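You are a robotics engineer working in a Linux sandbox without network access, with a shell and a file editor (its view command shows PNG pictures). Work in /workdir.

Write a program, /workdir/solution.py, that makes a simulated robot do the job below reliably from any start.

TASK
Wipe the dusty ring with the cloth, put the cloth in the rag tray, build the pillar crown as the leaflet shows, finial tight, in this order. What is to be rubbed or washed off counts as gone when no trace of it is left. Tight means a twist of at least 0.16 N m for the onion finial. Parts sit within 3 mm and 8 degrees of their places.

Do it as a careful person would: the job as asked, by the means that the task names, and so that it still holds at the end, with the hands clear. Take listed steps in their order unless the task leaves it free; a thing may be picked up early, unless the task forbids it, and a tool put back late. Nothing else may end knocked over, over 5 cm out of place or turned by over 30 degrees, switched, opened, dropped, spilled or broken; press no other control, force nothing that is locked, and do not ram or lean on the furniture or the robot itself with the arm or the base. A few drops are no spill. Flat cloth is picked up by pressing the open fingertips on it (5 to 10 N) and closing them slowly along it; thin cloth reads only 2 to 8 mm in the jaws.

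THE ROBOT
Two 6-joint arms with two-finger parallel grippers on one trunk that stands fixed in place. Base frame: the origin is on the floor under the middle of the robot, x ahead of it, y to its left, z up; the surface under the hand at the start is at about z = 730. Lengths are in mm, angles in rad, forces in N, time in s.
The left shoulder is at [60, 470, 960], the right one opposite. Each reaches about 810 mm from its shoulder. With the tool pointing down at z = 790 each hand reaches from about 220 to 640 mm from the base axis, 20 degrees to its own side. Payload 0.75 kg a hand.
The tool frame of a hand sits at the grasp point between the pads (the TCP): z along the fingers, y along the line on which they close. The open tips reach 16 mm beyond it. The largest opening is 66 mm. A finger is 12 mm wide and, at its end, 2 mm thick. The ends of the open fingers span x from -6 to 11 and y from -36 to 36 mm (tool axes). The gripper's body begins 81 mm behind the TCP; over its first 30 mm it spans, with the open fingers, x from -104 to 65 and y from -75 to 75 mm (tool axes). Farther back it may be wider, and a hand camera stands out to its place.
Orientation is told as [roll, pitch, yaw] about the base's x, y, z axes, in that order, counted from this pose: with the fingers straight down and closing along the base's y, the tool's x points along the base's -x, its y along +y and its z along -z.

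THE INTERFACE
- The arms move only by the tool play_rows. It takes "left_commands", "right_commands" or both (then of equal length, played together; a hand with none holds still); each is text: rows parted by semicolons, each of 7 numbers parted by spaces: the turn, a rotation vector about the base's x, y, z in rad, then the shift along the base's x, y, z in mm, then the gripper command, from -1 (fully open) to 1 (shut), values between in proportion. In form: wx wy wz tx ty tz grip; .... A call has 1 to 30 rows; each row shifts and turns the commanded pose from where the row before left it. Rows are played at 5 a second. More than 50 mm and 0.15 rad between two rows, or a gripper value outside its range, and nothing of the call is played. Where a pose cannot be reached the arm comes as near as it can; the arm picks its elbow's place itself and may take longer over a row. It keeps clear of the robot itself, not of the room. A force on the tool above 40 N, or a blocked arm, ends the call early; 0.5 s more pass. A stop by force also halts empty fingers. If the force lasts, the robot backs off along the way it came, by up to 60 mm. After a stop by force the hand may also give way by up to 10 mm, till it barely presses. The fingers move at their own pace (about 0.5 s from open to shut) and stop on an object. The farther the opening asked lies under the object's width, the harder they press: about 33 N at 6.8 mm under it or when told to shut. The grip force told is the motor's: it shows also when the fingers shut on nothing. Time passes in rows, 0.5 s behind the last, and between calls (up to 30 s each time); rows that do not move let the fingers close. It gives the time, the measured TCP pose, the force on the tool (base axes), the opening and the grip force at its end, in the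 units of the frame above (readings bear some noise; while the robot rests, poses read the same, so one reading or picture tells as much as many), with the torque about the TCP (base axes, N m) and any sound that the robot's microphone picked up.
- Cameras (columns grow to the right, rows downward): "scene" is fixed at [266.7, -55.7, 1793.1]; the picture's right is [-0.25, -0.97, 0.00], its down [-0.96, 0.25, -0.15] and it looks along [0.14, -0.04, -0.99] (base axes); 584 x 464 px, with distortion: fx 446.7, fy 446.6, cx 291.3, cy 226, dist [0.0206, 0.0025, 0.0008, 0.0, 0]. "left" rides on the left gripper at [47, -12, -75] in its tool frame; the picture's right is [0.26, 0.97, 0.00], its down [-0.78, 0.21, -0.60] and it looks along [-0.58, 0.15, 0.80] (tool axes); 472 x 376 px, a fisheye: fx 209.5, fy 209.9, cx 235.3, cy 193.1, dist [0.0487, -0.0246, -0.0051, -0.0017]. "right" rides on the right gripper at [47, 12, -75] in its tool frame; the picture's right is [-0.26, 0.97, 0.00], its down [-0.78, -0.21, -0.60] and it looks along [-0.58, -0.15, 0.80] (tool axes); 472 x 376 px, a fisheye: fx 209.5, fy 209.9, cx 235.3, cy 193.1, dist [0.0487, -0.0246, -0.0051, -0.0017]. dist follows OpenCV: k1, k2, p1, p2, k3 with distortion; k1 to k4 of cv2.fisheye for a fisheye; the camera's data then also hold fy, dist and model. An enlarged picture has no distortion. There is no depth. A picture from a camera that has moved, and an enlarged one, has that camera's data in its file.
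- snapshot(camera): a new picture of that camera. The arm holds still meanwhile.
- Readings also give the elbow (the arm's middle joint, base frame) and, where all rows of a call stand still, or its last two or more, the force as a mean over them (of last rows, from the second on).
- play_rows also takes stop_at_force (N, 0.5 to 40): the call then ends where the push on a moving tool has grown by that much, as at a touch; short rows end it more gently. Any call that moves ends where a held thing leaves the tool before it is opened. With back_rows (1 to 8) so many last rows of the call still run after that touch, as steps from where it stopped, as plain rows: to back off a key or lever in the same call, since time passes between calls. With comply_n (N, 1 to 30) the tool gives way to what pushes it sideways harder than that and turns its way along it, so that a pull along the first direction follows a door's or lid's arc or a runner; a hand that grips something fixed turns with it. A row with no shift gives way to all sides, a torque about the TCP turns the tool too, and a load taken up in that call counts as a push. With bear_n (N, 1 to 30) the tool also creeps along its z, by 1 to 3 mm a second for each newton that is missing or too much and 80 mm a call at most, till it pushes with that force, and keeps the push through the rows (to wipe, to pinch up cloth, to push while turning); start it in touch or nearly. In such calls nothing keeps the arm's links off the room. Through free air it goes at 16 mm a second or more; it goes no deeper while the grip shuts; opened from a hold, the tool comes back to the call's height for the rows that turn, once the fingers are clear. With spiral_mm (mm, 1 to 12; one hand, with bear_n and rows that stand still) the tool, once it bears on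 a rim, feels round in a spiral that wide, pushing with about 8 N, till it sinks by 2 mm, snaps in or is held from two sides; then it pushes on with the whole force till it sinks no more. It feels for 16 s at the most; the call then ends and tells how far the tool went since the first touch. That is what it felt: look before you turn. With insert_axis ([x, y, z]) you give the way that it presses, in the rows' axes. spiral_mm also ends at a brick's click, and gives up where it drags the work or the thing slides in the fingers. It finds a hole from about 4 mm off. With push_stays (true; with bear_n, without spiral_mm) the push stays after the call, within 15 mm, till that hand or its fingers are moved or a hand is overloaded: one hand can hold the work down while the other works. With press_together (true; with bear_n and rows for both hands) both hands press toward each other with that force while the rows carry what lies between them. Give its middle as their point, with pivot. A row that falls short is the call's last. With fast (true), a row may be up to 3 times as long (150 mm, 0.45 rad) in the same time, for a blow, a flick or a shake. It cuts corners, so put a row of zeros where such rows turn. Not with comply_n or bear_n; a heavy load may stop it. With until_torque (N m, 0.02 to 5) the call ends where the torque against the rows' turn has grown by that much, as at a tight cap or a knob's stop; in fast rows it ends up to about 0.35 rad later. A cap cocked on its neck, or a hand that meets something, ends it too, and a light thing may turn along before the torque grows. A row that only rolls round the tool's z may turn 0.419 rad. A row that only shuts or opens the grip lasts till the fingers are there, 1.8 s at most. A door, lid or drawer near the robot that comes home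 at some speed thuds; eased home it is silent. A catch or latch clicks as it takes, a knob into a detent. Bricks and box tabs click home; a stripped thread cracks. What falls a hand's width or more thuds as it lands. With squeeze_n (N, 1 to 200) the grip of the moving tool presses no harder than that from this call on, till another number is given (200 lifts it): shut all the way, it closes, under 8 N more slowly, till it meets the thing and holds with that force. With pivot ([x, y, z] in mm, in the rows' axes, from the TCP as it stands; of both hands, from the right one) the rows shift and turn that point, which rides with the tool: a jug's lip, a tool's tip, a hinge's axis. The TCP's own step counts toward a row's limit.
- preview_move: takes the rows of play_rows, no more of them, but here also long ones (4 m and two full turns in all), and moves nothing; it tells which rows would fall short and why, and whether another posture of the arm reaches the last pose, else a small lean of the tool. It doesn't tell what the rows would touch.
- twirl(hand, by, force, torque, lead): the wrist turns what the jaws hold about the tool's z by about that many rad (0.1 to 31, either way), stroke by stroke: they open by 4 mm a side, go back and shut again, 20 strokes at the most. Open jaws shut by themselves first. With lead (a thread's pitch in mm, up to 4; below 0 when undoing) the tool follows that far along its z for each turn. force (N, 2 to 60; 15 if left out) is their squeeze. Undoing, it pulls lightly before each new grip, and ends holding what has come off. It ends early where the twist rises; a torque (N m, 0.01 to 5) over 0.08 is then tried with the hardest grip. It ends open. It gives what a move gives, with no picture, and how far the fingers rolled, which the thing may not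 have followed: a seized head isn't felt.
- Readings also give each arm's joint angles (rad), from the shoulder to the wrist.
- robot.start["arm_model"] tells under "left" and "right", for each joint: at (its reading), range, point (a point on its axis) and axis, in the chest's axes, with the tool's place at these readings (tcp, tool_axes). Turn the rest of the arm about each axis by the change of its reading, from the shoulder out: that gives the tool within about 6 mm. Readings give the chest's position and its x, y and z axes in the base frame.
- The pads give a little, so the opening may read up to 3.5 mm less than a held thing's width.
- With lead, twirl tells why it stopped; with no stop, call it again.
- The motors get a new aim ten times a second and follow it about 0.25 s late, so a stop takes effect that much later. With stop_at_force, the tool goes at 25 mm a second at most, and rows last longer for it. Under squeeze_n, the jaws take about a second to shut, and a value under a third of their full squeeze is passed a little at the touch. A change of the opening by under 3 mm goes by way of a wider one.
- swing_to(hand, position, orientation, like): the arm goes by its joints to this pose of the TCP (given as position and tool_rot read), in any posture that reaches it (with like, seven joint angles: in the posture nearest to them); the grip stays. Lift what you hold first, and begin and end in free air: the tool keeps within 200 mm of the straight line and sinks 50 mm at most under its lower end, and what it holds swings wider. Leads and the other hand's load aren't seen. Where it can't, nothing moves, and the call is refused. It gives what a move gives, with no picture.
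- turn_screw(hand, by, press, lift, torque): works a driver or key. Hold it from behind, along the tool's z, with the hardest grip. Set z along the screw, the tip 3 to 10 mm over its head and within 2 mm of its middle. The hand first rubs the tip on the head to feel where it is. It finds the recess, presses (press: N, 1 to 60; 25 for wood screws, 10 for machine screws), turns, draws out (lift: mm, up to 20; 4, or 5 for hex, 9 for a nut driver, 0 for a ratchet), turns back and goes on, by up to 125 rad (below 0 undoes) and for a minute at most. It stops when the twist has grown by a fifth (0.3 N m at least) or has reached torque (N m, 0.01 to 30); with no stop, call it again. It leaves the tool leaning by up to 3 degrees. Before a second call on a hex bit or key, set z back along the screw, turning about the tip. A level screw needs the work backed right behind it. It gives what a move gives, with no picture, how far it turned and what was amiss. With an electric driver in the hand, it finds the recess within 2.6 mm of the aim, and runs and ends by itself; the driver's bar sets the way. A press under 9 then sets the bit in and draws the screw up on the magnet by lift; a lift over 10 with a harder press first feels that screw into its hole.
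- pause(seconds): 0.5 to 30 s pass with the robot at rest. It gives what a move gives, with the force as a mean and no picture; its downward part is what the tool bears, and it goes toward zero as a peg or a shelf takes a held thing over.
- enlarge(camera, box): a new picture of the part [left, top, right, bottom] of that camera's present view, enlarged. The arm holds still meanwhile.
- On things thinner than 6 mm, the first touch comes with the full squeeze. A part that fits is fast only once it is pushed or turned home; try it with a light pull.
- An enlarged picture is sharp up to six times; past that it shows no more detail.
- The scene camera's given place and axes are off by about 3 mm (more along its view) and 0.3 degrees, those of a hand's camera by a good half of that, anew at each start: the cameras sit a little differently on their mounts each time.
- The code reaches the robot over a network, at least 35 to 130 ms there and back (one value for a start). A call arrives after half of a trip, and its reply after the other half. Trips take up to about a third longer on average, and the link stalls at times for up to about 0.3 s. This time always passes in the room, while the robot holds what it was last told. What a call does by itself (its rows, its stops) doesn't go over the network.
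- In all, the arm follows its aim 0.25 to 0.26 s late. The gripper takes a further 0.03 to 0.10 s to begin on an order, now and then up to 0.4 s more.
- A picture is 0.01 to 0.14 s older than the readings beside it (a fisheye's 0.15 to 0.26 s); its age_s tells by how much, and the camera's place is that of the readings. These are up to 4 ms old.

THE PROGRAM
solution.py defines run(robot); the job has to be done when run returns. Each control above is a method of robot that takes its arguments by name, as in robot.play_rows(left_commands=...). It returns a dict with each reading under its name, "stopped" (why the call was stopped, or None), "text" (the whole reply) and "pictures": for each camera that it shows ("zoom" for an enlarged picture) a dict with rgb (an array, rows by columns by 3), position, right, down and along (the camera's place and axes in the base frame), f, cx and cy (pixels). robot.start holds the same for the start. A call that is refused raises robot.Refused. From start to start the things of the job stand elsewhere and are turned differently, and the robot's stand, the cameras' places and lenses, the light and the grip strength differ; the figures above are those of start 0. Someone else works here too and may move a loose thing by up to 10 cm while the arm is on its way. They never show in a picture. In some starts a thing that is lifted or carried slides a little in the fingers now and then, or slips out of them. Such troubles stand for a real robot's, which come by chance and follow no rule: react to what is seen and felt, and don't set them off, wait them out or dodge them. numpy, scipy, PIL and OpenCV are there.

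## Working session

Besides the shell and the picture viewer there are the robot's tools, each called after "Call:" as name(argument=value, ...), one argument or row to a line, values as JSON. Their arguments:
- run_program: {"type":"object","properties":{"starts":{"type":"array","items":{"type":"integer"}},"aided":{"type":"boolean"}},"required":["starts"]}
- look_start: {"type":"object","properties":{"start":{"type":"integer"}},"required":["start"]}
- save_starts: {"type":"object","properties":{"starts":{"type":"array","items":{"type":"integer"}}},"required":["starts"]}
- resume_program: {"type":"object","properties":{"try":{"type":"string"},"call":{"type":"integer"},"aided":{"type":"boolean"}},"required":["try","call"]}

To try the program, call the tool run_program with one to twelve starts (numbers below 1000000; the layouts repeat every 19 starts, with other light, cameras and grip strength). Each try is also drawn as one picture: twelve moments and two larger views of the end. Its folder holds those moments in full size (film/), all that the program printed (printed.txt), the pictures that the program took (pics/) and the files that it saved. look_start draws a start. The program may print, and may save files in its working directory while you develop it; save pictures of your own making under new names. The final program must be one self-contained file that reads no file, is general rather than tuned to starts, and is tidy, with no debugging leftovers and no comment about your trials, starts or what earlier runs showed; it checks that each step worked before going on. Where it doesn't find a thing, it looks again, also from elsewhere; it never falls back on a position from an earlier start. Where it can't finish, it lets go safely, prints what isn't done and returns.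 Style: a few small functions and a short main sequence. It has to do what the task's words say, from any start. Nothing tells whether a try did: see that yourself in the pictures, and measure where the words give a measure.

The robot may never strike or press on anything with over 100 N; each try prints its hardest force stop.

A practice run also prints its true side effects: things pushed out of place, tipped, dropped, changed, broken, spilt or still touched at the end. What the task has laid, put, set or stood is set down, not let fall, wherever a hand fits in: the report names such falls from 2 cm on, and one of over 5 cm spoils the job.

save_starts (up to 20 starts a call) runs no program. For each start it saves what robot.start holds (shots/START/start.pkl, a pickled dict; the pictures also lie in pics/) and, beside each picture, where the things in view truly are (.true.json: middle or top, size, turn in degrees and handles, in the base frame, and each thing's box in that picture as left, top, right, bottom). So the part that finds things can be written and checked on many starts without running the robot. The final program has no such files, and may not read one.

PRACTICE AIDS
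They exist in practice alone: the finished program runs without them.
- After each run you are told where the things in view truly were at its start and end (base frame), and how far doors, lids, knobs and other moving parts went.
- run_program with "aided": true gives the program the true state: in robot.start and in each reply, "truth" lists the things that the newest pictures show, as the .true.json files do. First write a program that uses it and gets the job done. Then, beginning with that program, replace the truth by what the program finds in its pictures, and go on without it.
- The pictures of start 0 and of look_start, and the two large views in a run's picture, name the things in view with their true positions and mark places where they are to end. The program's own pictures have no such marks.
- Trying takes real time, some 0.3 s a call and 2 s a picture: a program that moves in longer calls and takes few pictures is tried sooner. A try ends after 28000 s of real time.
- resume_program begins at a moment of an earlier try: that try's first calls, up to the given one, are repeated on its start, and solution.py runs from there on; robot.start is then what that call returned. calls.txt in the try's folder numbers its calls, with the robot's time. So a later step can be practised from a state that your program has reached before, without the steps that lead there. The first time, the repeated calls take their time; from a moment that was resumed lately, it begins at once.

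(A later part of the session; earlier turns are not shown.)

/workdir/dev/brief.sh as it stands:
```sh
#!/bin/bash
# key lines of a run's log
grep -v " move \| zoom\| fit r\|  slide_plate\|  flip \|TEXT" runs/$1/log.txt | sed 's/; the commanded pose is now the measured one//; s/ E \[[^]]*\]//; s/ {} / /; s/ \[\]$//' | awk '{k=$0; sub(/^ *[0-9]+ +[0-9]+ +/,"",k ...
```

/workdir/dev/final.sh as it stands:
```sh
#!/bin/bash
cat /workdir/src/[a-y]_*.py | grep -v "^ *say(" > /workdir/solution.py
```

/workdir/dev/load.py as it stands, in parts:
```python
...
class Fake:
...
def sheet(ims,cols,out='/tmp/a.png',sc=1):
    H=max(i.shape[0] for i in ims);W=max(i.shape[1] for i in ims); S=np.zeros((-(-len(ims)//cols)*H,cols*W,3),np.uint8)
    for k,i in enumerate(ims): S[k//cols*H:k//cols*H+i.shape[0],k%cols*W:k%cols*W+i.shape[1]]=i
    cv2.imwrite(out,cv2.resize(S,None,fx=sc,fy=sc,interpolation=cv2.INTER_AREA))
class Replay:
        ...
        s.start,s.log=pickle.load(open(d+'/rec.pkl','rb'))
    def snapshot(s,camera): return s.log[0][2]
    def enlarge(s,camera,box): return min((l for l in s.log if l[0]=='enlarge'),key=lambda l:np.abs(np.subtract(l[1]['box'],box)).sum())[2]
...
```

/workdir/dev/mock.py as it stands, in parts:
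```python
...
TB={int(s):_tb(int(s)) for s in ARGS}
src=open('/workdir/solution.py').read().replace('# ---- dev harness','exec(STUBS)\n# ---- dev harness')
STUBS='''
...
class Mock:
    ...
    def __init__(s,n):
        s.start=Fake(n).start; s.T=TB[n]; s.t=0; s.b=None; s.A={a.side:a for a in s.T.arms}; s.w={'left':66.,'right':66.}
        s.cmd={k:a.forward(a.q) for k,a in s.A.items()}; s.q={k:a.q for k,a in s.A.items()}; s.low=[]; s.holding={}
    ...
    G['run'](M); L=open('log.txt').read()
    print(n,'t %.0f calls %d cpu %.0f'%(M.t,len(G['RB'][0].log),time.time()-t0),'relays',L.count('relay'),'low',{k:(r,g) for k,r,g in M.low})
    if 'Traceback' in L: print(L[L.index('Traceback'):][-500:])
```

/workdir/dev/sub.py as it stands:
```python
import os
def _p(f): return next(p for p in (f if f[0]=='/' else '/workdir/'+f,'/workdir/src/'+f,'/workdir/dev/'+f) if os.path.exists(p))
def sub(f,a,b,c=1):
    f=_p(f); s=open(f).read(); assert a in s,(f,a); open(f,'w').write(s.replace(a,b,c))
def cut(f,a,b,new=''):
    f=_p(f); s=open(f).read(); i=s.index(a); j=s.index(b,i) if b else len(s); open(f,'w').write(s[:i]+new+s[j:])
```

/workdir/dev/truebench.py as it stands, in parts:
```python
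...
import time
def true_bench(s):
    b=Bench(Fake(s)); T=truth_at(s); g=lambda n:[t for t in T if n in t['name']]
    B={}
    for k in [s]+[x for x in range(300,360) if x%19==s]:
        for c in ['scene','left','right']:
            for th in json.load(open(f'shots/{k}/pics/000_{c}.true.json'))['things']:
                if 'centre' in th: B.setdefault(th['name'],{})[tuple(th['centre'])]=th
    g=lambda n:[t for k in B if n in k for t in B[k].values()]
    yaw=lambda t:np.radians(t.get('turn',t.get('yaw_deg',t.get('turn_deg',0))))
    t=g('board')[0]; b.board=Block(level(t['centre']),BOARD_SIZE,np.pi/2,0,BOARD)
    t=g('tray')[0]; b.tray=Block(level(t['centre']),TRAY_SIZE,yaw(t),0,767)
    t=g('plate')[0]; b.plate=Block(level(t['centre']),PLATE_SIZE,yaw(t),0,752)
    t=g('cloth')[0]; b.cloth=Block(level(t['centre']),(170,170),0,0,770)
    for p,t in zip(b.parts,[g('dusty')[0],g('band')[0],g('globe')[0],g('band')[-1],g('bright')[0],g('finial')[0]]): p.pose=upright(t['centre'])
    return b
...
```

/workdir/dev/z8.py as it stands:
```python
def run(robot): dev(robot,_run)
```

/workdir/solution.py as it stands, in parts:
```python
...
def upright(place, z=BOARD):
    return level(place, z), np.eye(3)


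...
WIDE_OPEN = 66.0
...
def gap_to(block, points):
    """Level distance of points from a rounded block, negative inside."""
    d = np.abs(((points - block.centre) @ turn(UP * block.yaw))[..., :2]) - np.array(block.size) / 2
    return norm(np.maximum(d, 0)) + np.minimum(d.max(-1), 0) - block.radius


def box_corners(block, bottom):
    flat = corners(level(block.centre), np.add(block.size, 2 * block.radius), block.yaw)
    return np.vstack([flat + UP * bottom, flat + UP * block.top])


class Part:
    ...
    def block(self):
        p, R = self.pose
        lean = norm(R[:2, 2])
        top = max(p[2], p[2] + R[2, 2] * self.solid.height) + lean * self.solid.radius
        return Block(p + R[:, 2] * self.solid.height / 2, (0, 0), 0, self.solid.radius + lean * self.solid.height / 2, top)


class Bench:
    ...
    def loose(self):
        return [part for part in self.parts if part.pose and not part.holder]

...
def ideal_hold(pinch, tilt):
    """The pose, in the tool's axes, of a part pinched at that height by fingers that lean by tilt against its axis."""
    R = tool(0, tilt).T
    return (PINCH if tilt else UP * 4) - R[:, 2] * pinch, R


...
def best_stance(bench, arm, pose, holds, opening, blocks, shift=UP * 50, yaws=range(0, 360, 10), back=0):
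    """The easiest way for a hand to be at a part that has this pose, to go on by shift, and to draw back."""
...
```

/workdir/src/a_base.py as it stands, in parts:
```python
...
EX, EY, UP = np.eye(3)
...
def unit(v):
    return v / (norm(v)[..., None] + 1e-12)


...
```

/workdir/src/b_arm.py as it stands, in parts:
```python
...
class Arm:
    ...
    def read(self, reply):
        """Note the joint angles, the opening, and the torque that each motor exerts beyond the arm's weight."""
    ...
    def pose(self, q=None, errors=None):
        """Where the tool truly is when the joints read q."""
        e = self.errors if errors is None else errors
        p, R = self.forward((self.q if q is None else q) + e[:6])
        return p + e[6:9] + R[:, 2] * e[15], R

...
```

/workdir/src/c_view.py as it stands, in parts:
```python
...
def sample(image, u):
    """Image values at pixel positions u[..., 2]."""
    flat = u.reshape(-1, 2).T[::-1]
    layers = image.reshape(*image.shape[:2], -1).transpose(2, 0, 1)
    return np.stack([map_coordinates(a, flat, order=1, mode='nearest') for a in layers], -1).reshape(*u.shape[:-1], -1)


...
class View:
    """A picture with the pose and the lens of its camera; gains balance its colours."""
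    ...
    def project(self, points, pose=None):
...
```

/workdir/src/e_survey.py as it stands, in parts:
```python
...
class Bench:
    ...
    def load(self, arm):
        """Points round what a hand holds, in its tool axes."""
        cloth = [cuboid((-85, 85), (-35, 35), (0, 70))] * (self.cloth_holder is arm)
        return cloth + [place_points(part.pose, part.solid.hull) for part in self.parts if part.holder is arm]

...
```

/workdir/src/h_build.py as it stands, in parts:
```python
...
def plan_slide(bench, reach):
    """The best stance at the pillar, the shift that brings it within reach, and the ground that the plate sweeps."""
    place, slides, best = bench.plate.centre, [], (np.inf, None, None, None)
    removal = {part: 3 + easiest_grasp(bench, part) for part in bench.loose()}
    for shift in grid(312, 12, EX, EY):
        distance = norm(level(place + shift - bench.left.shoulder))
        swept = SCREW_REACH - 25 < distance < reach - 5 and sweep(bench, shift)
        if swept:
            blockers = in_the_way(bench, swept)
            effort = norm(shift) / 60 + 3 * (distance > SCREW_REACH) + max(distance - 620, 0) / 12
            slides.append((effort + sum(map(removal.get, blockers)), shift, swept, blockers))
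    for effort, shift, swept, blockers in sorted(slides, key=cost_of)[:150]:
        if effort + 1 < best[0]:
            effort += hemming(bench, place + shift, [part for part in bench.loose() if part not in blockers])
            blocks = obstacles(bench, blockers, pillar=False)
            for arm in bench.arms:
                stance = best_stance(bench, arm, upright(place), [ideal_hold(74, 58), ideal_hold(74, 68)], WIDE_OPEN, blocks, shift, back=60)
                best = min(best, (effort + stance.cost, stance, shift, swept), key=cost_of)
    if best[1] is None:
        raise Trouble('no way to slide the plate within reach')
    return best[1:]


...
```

View /workdir/runs/046_start409/film.png

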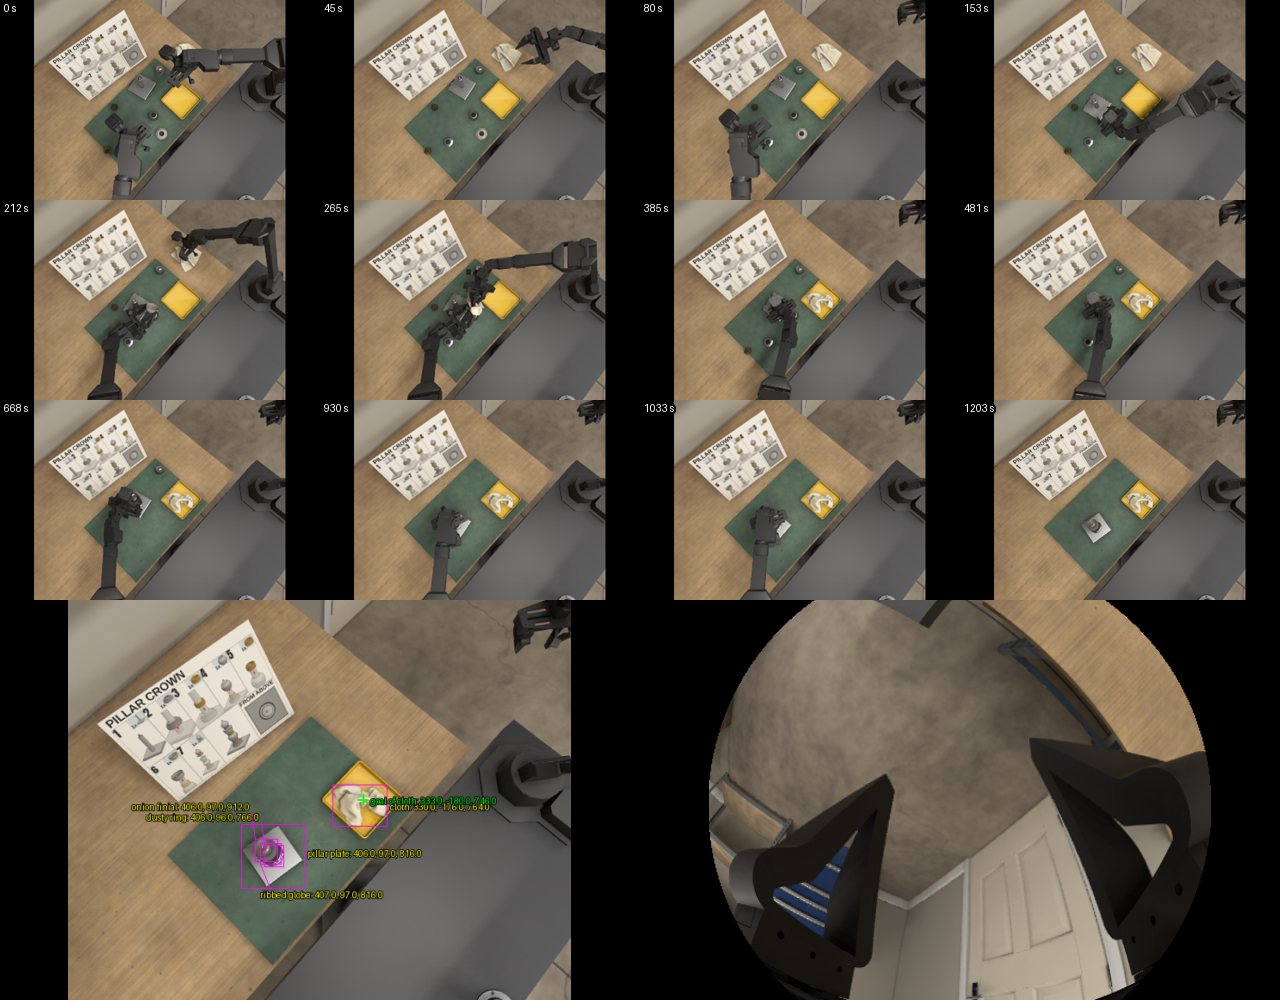

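```bash
cd /workdir; cat > /tmp/v1.py <<'E'
exec(open('/workdir/dev/load.py').read())
import re
ims=[];ims2=[]
for d in sorted(glob.glob('runs/%s_*'%sys.argv[1])):
    st,log=pickle.load(open(d+'/rec.pkl','rb')); L=open(d+'/log.txt').read().split('\n')
    n=[int(l.split()[0]) for l in L if ' tray [' in l][-1]
    p=log[n-1][2]['pictures']['right']; v=View(p)
    c=np.array([float(x) for x in re.search(r'tray \[([^\]]*)\]',[l for l in L if ' tray [' in l][-1]).group(1).split()])
    u=v.project(c+UP*760).astype(int); im=np.pad(v.rgb[...,::-1].astype(np.uint8),((100,100),(100,100),(0,0)))[u[1]+20:u[1]+180,u[0]+20:u[0]+180]
    ims.append(cv2.resize(im,(280,280),interpolation=cv2.INTER_CUBIC))
    n=[int(l.split()[0]) for l in L if 'shines' in l][-1]
    z=np.asarray(log[n-1][2]['pictures']['zoom']['rgb'])[...,::-1]; ims2.append(cv2.resize(z,(280,280),interpolation=cv2.INTER_AREA))
sheet(ims+ims2,6)
E
python /tmp/v1.py 046; grep -h "TEXT" runs/046_*/log.txt | sed 's/^ *[0-9]* *[0-9]* *//; s/[-0-9.]\+/N/g' | sort | uniq -c | sort -rn | head
```

```text
     29 TEXT the left tool went since the first touch: [N, N, N]
```

View /tmp/a.png

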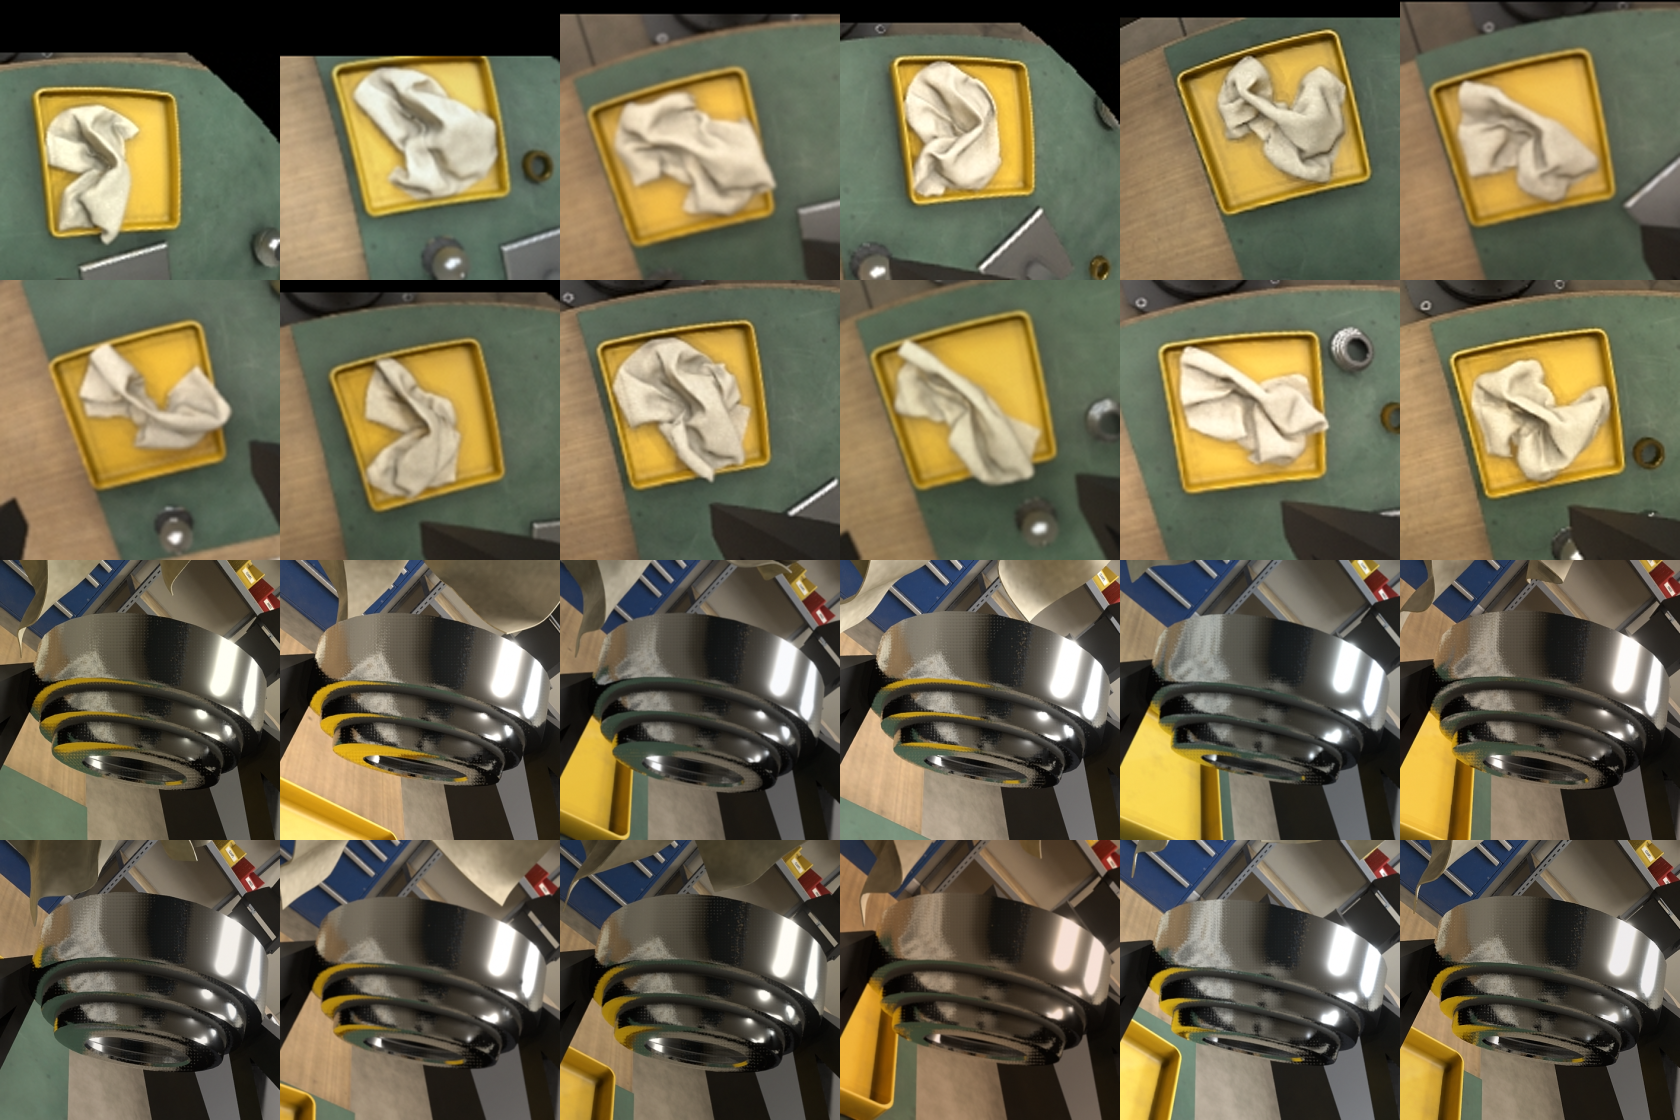

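```bash
cd /workdir; cat > /tmp/v2.py <<'E'
exec(open('/workdir/dev/load.py').read())
ims={}
for d in sorted(glob.glob('runs/04[3-6]_*'),reverse=True):
    n=int(d.split('start')[1])%19
    if n in ims: continue
    st,log=pickle.load(open(d+'/rec.pkl','rb'))
    S=[l for l in log if l[0]=='snapshot' and l[1]['camera']=='left']
    k=5 if d.startswith('runs/046') else 4
    v=View(S[k][2]['pictures']['left'])
    T=[t for k2 in [n]+[x for x in range(300,360) if x%19==n] for c in('scene','left','right') for t in json.load(open(f'shots/{k2}/pics/000_{c}.true.json'))['things'] if 'leaflet' in t['name'] and 'centre' in t]
    c=np.array(T[0]['centre']) if T else np.array([800,100,863.])
    a,bb=np.meshgrid(np.linspace(260,-260,420),np.linspace(190,-170,290))
    P=c+a[...,None]*EY+bb[...,None]*unit(np.array([.35,0,1]))
    im=sample(v.rgb,v.project(P))[...,::-1].astype(np.uint8).copy(); cv2.putText(im,str(n),(5,25),0,.8,(0,0,255),2); ims[n]=im
sheet([ims[k] for k in sorted(ims)],5,sc=.9)
E
python /tmp/v2.py
```

```text
(no output)
```

View /tmp/a.png

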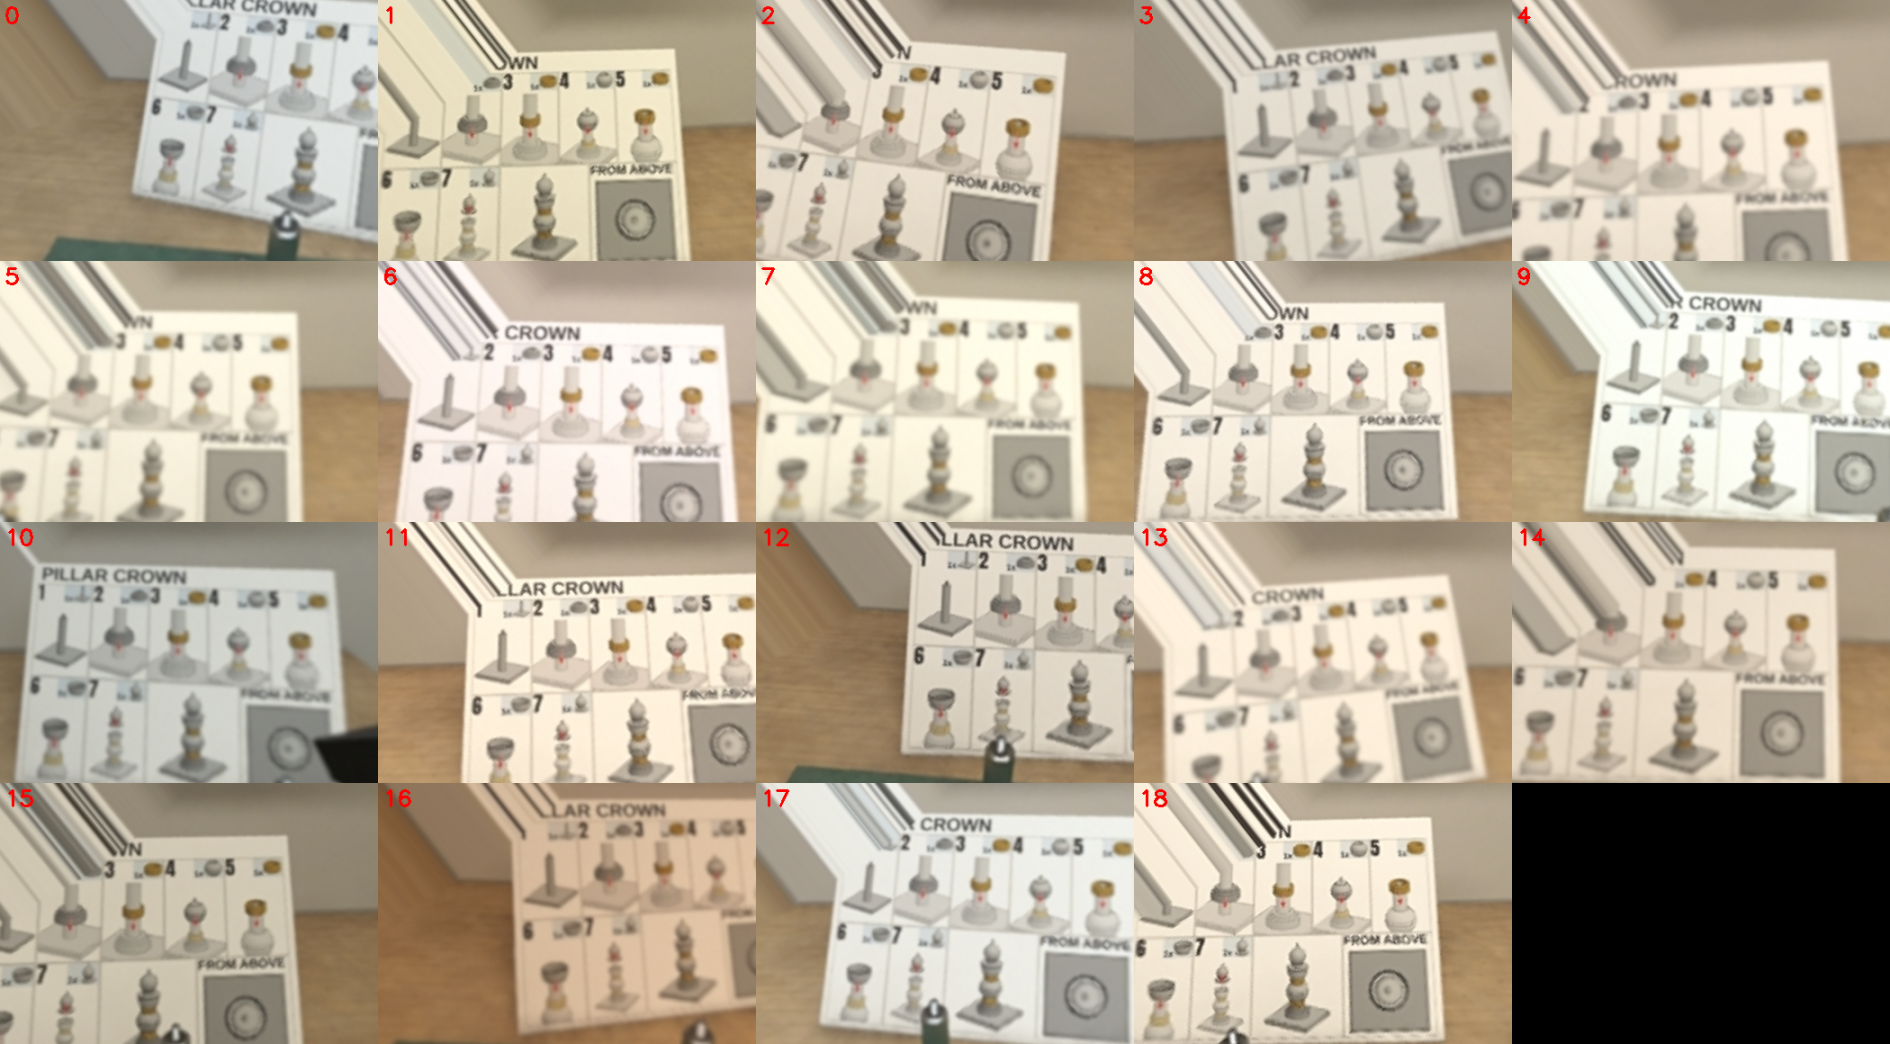

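```bash
cd /workdir; cat > /tmp/lay.py <<'E'
exec(open('/workdir/dev/truebench.py').read().split("if __name__")[0])
np.set_printoptions(precision=0,suppress=True,linewidth=200)
for s in range(19):
    b=true_bench(s); c=b.board.centre[:2]
    print(s,c,'tray',b.tray.centre[:2]-c,round(np.degrees(b.tray.yaw)%90),'cloth',b.cloth.centre[:2]-c,'plate',b.plate.centre[:2]-c,*[p.pose[0][:2]-c for p in b.parts])
E
python /tmp/lay.py; dev/brief.sh 046_start409 | sed -n '/start_finial/,$p' | head -60
```

```text
0 [463.  10.] tray [ -80. -190.] 0 cloth [  89. -421.] plate [105.  30.] [-60.  46.] [-101.  -73.] [  4. 277.] [-133.   -1.] [102. 168.] [ 119. -261.]
1 [463. 109.] tray [-85. -94.] 0 cloth [  89. -420.] plate [ 88. -81.] [ 1. 67.] [ 97. 218.] [ 37. 147.] [ 97. 219.] [ 14. 259.] [ 127. -230.]
2 [413. 160.] tray [ -80. -190.] 0 cloth [  89. -421.] plate [112. -48.] [-18. 123.] [-30. -61.] [-68. 220.] [71. 54.] [ 35. 289.] [  68. -190.]
3 [463.  10.] tray [ -80. -190.] 0 cloth [  89. -421.] plate [ 135. -141.] [-46. -61.] [-150.  111.] [115. 162.] [-17. 120.] [162.  80.] [  69. -255.]
4 [413. 110.] tray [ -80. -190.] 0 cloth [  89. -421.] plate [ 90. -30.] [ 18. 154.] [-13.  26.] [-86.  35.] [148. 192.] [-66. 208.] [ 150. -223.]
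5 [457.  84.] tray [  -6. -174.] 0 cloth [  95. -395.] plate [117. 132.] [101. -19.] [-154.   -4.] [-53.  91.] [ 88. 254.] [-125.  188.] [ 151. -139.]
6 [457. 101.] tray [ -81. -190.] 0 cloth [  95. -412.] plate [113. -49.] [ 5. 86.] [-134.  193.] [154. 170.] [102.  90.] [-86. -53.] [ 131. -222.]
7 [463.  10.] tray [ -80. -190.] 0 cloth [  89. -421.] plate [  91. -120.] [-27.   2.] [-115.  151.] [148.  85.] [ -6. 109.] [ 83. 214.] [-114.  -56.]
8 [455. 155.] tray [ -90. -110.] 0 cloth [  97. -416.] plate [ 99. -21.] [-87.  32.] [119. 121.] [-125.  128.] [-61. 208.] [ 74. 234.] [  57. -244.]
9 [457.  16.] tray [ -91. -134.] 0 cloth [  95. -427.] plate [112. -95.] [-94. 221.] [185. 201.] [ 31. 258.] [75. 49.] [-79.  91.] [  63. -237.]
10 [413.  10.] tray [ -80. -190.] 0 cloth [  89. -421.] plate [133. -99.] [-128.   18.] [158.  90.] [-32. -22.] [ 17. 272.] [-29. 167.] [ 126. -237.]
11 [460.  25.] tray [ -84. -189.] 0 cloth [  92. -436.] plate [ 98. -49.] [-76. -46.] [-123.   49.] [116. 197.] [-11. 254.] [-7. 86.] [ 161. -245.]
12 [465.  19.] tray [ -26. -195.] 0 cloth [  87. -430.] plate [106.  46.] [-43.  41.] [-148.   83.] [-141.   -6.] [ 97. 227.] [ 22. 185.] [ 141. -193.]
13 [461. 117.] tray [ -71. -168.] 0 cloth [  91. -428.] plate [135.  26.] [-22. -16.] [  5. 119.] [166. 204.] [  5. 120.] [-146.  139.] [ 155. -228.]
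14 [413. 160.] tray [ -80. -190.] 0 cloth [  89. -421.] plate [ 60. -16.] [ 57. 102.] [-80. -50.] [ 34. 265.] [-71. 145.] [136. 237.] [179.  69.]
15 [463. 110.] tray [ -80. -190.] 0 cloth [  89. -421.] plate [117. -37.] [-71. -15.] [-163.   35.] [113. 182.] [14. 90.] [-124.  163.] [ 134. -297.]
16 [463.  10.] tray [ -80. -190.] 0 cloth [  89. -421.] plate [ 90. -30.] [-145.  167.] [ 61. 137.] [ 63. 210.] [-64. 160.] [-27. -43.] [  79. -143.]
17 [463.  60.] tray [ -79. -150.] 0 cloth [  89. -421.] plate [136.  47.] [-96. 218.] [ 11. 268.] [139. 213.] [-45.  26.] [-128.  -21.] [ 143. -180.]
18 [463. 110.] tray [ -80. -190.] 0 cloth [  89. -421.] plate [106.  56.] [-94. 203.] [-13. -71.] [144. 192.] [-16. 221.] [ 88. -73.] [  92. -179.]
 307   732   start_finial finial
 307   732     relay finial
 307   732       pick finial cost 0.2 right tilt 20 az -0
 318   762       set_down finial [291.9  37.4   0. ]
 323   773         press 3.0 went [ 0.2  1.5 -2.9] w 39.8
 325   777     pick finial cost 0.1 left tilt 0 az -30
 344   820     press 5 went [ 4.7 -0.8 -6.9] w 36.2
 344   820     height 146.08377771082849
 347   826     height 157.4359921976611 [-0.5 -4.6 -3.1 -0.   0.4 -0. ]
 347   826     TROUBLE the thread has not caught
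 347   826 take_stock
 354   844   survey
 359   847   set_down finial [341.9 237.4   0. ]
 365   872     press 3.0 went [ 0.5 -0.4 -0.1] w 34.5
 367   876 crown finial
 367   876   start_finial finial
 367   876     pick finial cost 0.0 left tilt 0 az -40
 386   906     press 5 went [ 1.  -1.6 -3. ] w 38.2
 387   919     STOP stopped in row 9 (left hand): it sank and bears again, or is held from two sides
 388   920     press 6 {'spiral_mm': 4} went [-6.7  5.7 -9.3] w 36.0
 389   922     press 11 went [ 4.2 -3.7 -4.8] w 35.0
 389   922     height 136.21410621766972
 392   932     height 140.073637367669 [ 0.  -9.5 -7.6 -0.  -0.2  0. ]
 393   933   tighten
 402   966     rolled False -2.841 0.059 [417.9  90.7 916.9] 36.4
 411   999     rolled False -2.841 0.051 [416.7  91.1 920.3] 38.2
 420  1031     rolled False -2.836 0.084 [416.   92.1 918.9] 38.3
 429  1061     rolled False -2.836 0.096 [411.   94.9 917.7] 39.0
 438  1093     rolled False -2.838 -0.030 [410.5  95.3 915.3] 38.3
 447  1125     rolled False -2.840 0.047 [408.6  98.3 914.8] 37.5
 455  1148     STOP stopped in row 15 (left hand): the torque grew by the amount asked
 456  1149     rolled True 0.836 -0.154 [408.4  99.4 916.4] 38.3
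 462  1164     press 10 went [ 0.9 -1.1 -6.7] w 36.0
 463  1164     STOP stopped in row 1 (left hand): the held thing left the tool
 465  1167     cinch 2.836 0.183 [407.9  98.4 903.3] 35.1
 466  1168     cinch 2.796 0.192 [408.1  98.3 903.2] 35.1
 467  1169     cinch 2.754 0.220 [408.   98.2 903.3] 35.1
 468  1170     cinch 2.710 0.185 [408.7  97.6 903.3] 35.1
 469  1172     cinch 2.683 0.290 [408.6  97.5 903.3] 35.1
 470  1173     cinch 2.641 0.358 [408.7  97.5 903.3] 35.1
 472  1178 withdraw
 480  1202 end; real 2667 s
```

```bash
cd /workdir; cat >> dev/truebench.py <<'E'
E
python - <<'E'
import sys; sys.path.insert(0,'/workdir/dev')
from sub import *
sub('truebench.py',"def true_bench(s):\n","""def random_bench(s):
    r=np.random.default_rng(s); b=true_bench(s%19); c=np.array([r.choice([413,463,463,460]),r.choice([10,10,60,110,110,160,160]),0.])
    b.board=b.board._replace(centre=c); b.cloth=b.cloth._replace(centre=c+[90,-421,0])
    b.tray=b.tray._replace(centre=c+([-80,-190,0] if r.random()<.6 else [r.uniform(-92,-5),r.uniform(-195,-90),0]),yaw=r.normal(0,.04))
    while 1:
        b.plate=b.plate._replace(centre=c+[r.uniform(60,136),r.uniform(-145,135),0],yaw=r.uniform(0,1.57))
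        if gap_to(b.tray,box_corners(b.plate,0)).min()>12 and gap_to(b.plate,box_corners(b.tray,0)).min()>12 and gap_to(b.board,box_corners(b.plate,0)).max()<8: break
    for p in b.parts: p.pose=None
    for p in b.parts:
        for k in range(9999):
            q=c+([r.uniform(55,180),r.uniform(-285,-135),0] if p is b.finial and s%6 and k<50 else [r.uniform(-163,185),r.uniform(-75,280),0])
            if min(gap_to(x,q) for x in [b.tray,b.plate]+[o.block() for o in b.loose()])>p.solid.radius+18: p.pose=upright(q); break
    return b
def true_bench(s):
    if s>=1000: return random_bench(s)
""")
sub('mock.py',"s.start=Fake(n).start","s.start=Fake(n%19).start")
sub('mock.py',"src=open('/workdir/solution.py').read()","src=open(os.environ.get('SOL','/workdir/solution.py')).read()")
sub('mock.py',"'relays',L.count('relay'),","'relays',L.count('relay'),'troubles',L.count('take_stock'),")
E
cat src/[a-y]_*.py dev/harness.py dev/z8.py > /tmp/mock_sol.py; export SOL=/tmp/mock_sol.py OMP_NUM_THREADS=1 OPENBLAS_NUM_THREADS=1; timeout 300 python dev/mock.py 1000 1001; dev/final.sh; python -m pyflakes solution.py 2>/dev/null || python -c "import ast;ast.parse(open('solution.py').read());print('ok')"; grep -n "say\|_true" solution.py; wc solution.py
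```

```text
1000 t 496 calls 264 cpu 49 relays 1 troubles 0 low {}
1001 t 572 calls 301 cpu 144 relays 2 troubles 0 low {}
ok
 1708  9839 76413 solution.py
```

```bash
cd /workdir; cat > dev/unused.py <<'E'
import ast,re,collections
s=open('/workdir/solution.py').read(); t=ast.parse(s)
loads=collections.Counter(n.id for n in ast.walk(t) if isinstance(n,ast.Name) and isinstance(n.ctx,ast.Load))+collections.Counter(n.attr for n in ast.walk(t) if isinstance(n,ast.Attribute) and isinstance(n.ctx,ast.Load))
for n in ast.walk(t):
    if isinstance(n,(ast.FunctionDef,ast.ClassDef)) and not loads[n.name] and n.name not in('run','__init__'): print('unused',n.name)
    if isinstance(n,ast.Name) and isinstance(n.ctx,ast.Store) and not loads[n.id] and n.id!='_': print('unused',n.id)
    if isinstance(n,ast.Attribute) and isinstance(n.ctx,ast.Store) and not loads[n.attr]: print('unused attr',n.attr)
    if isinstance(n,ast.FunctionDef):
        L={x.id for x in ast.walk(n) if isinstance(x,ast.Name) and isinstance(x.ctx,ast.Load)}
        for x in ast.walk(n):
            if isinstance(x,ast.Name) and isinstance(x.ctx,ast.Store) and x.id not in L and x.id!='_': print('local',n.name,x.id)
        for a in n.args.args:
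            if a.arg not in L and a.arg!='self': print('arg',n.name,a.arg)
print('long',[i+1 for i,l in enumerate(s.split('\n')) if len(l)>135]); print(re.findall(r'\n\n\n\n+',s).__len__(),'triple blanks', len(re.findall(r'[^\n]\n\n# ----',s)),'single blank before banner')
E
python dev/unused.py
cat > /tmp/mc_run.sh <<'E'
#!/bin/bash
export SOL=/tmp/mock_sol.py OMP_NUM_THREADS=1 OPENBLAS_NUM_THREADS=1
cd /workdir
seq $1 $2 | xargs -P2 -I{} sh -c 'nice timeout 900 python dev/mock.py {} > /tmp/mc_{}.txt 2>&1 || echo {} TIMEOUT >> /tmp/mc_{}.txt; rm -f /tmp/mock{}/rec.pkl'
E
chmod +x /tmp/mc_run.sh
```

```text
long [1265]
0 triple blanks 3 single blank before banner
```

```bash
cd /workdir; python - <<'E'
import glob
fs=sorted(glob.glob('/workdir/src/*.py'))
for f in fs:
    s=open(f).read().strip('\n')+'\n'
    if f!=fs[0]: s='\n\n'+s
    open(f,'w').write(s)
import sys; sys.path.insert(0,'/workdir/dev')
from sub import *
sub('h_build.py','''                stance = best_stance(bench, arm, upright(place), [ideal_hold(74, 58), ideal_hold(74, 68)], WIDE_OPEN, blocks, shift, back=60)
''','''                stance = best_stance(bench, arm, upright(place), holds, WIDE_OPEN, blocks, shift, back=60)
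''')
sub('h_build.py','''    removal = {part''','''    holds = [ideal_hold(74, tilt) for tilt in (58, 68)]
    removal = {part''')
E
dev/final.sh; python dev/unused.py; cat src/[a-y]_*.py dev/harness.py dev/z8.py > /tmp/mock_sol.py; mkdir -p versions; cp solution.py versions/final_v1.py; (setsid nohup /tmp/mc_run.sh 1002 1080 >/dev/null 2>&1 &)
```

```text
long []
0 triple blanks 0 single blank before banner
```

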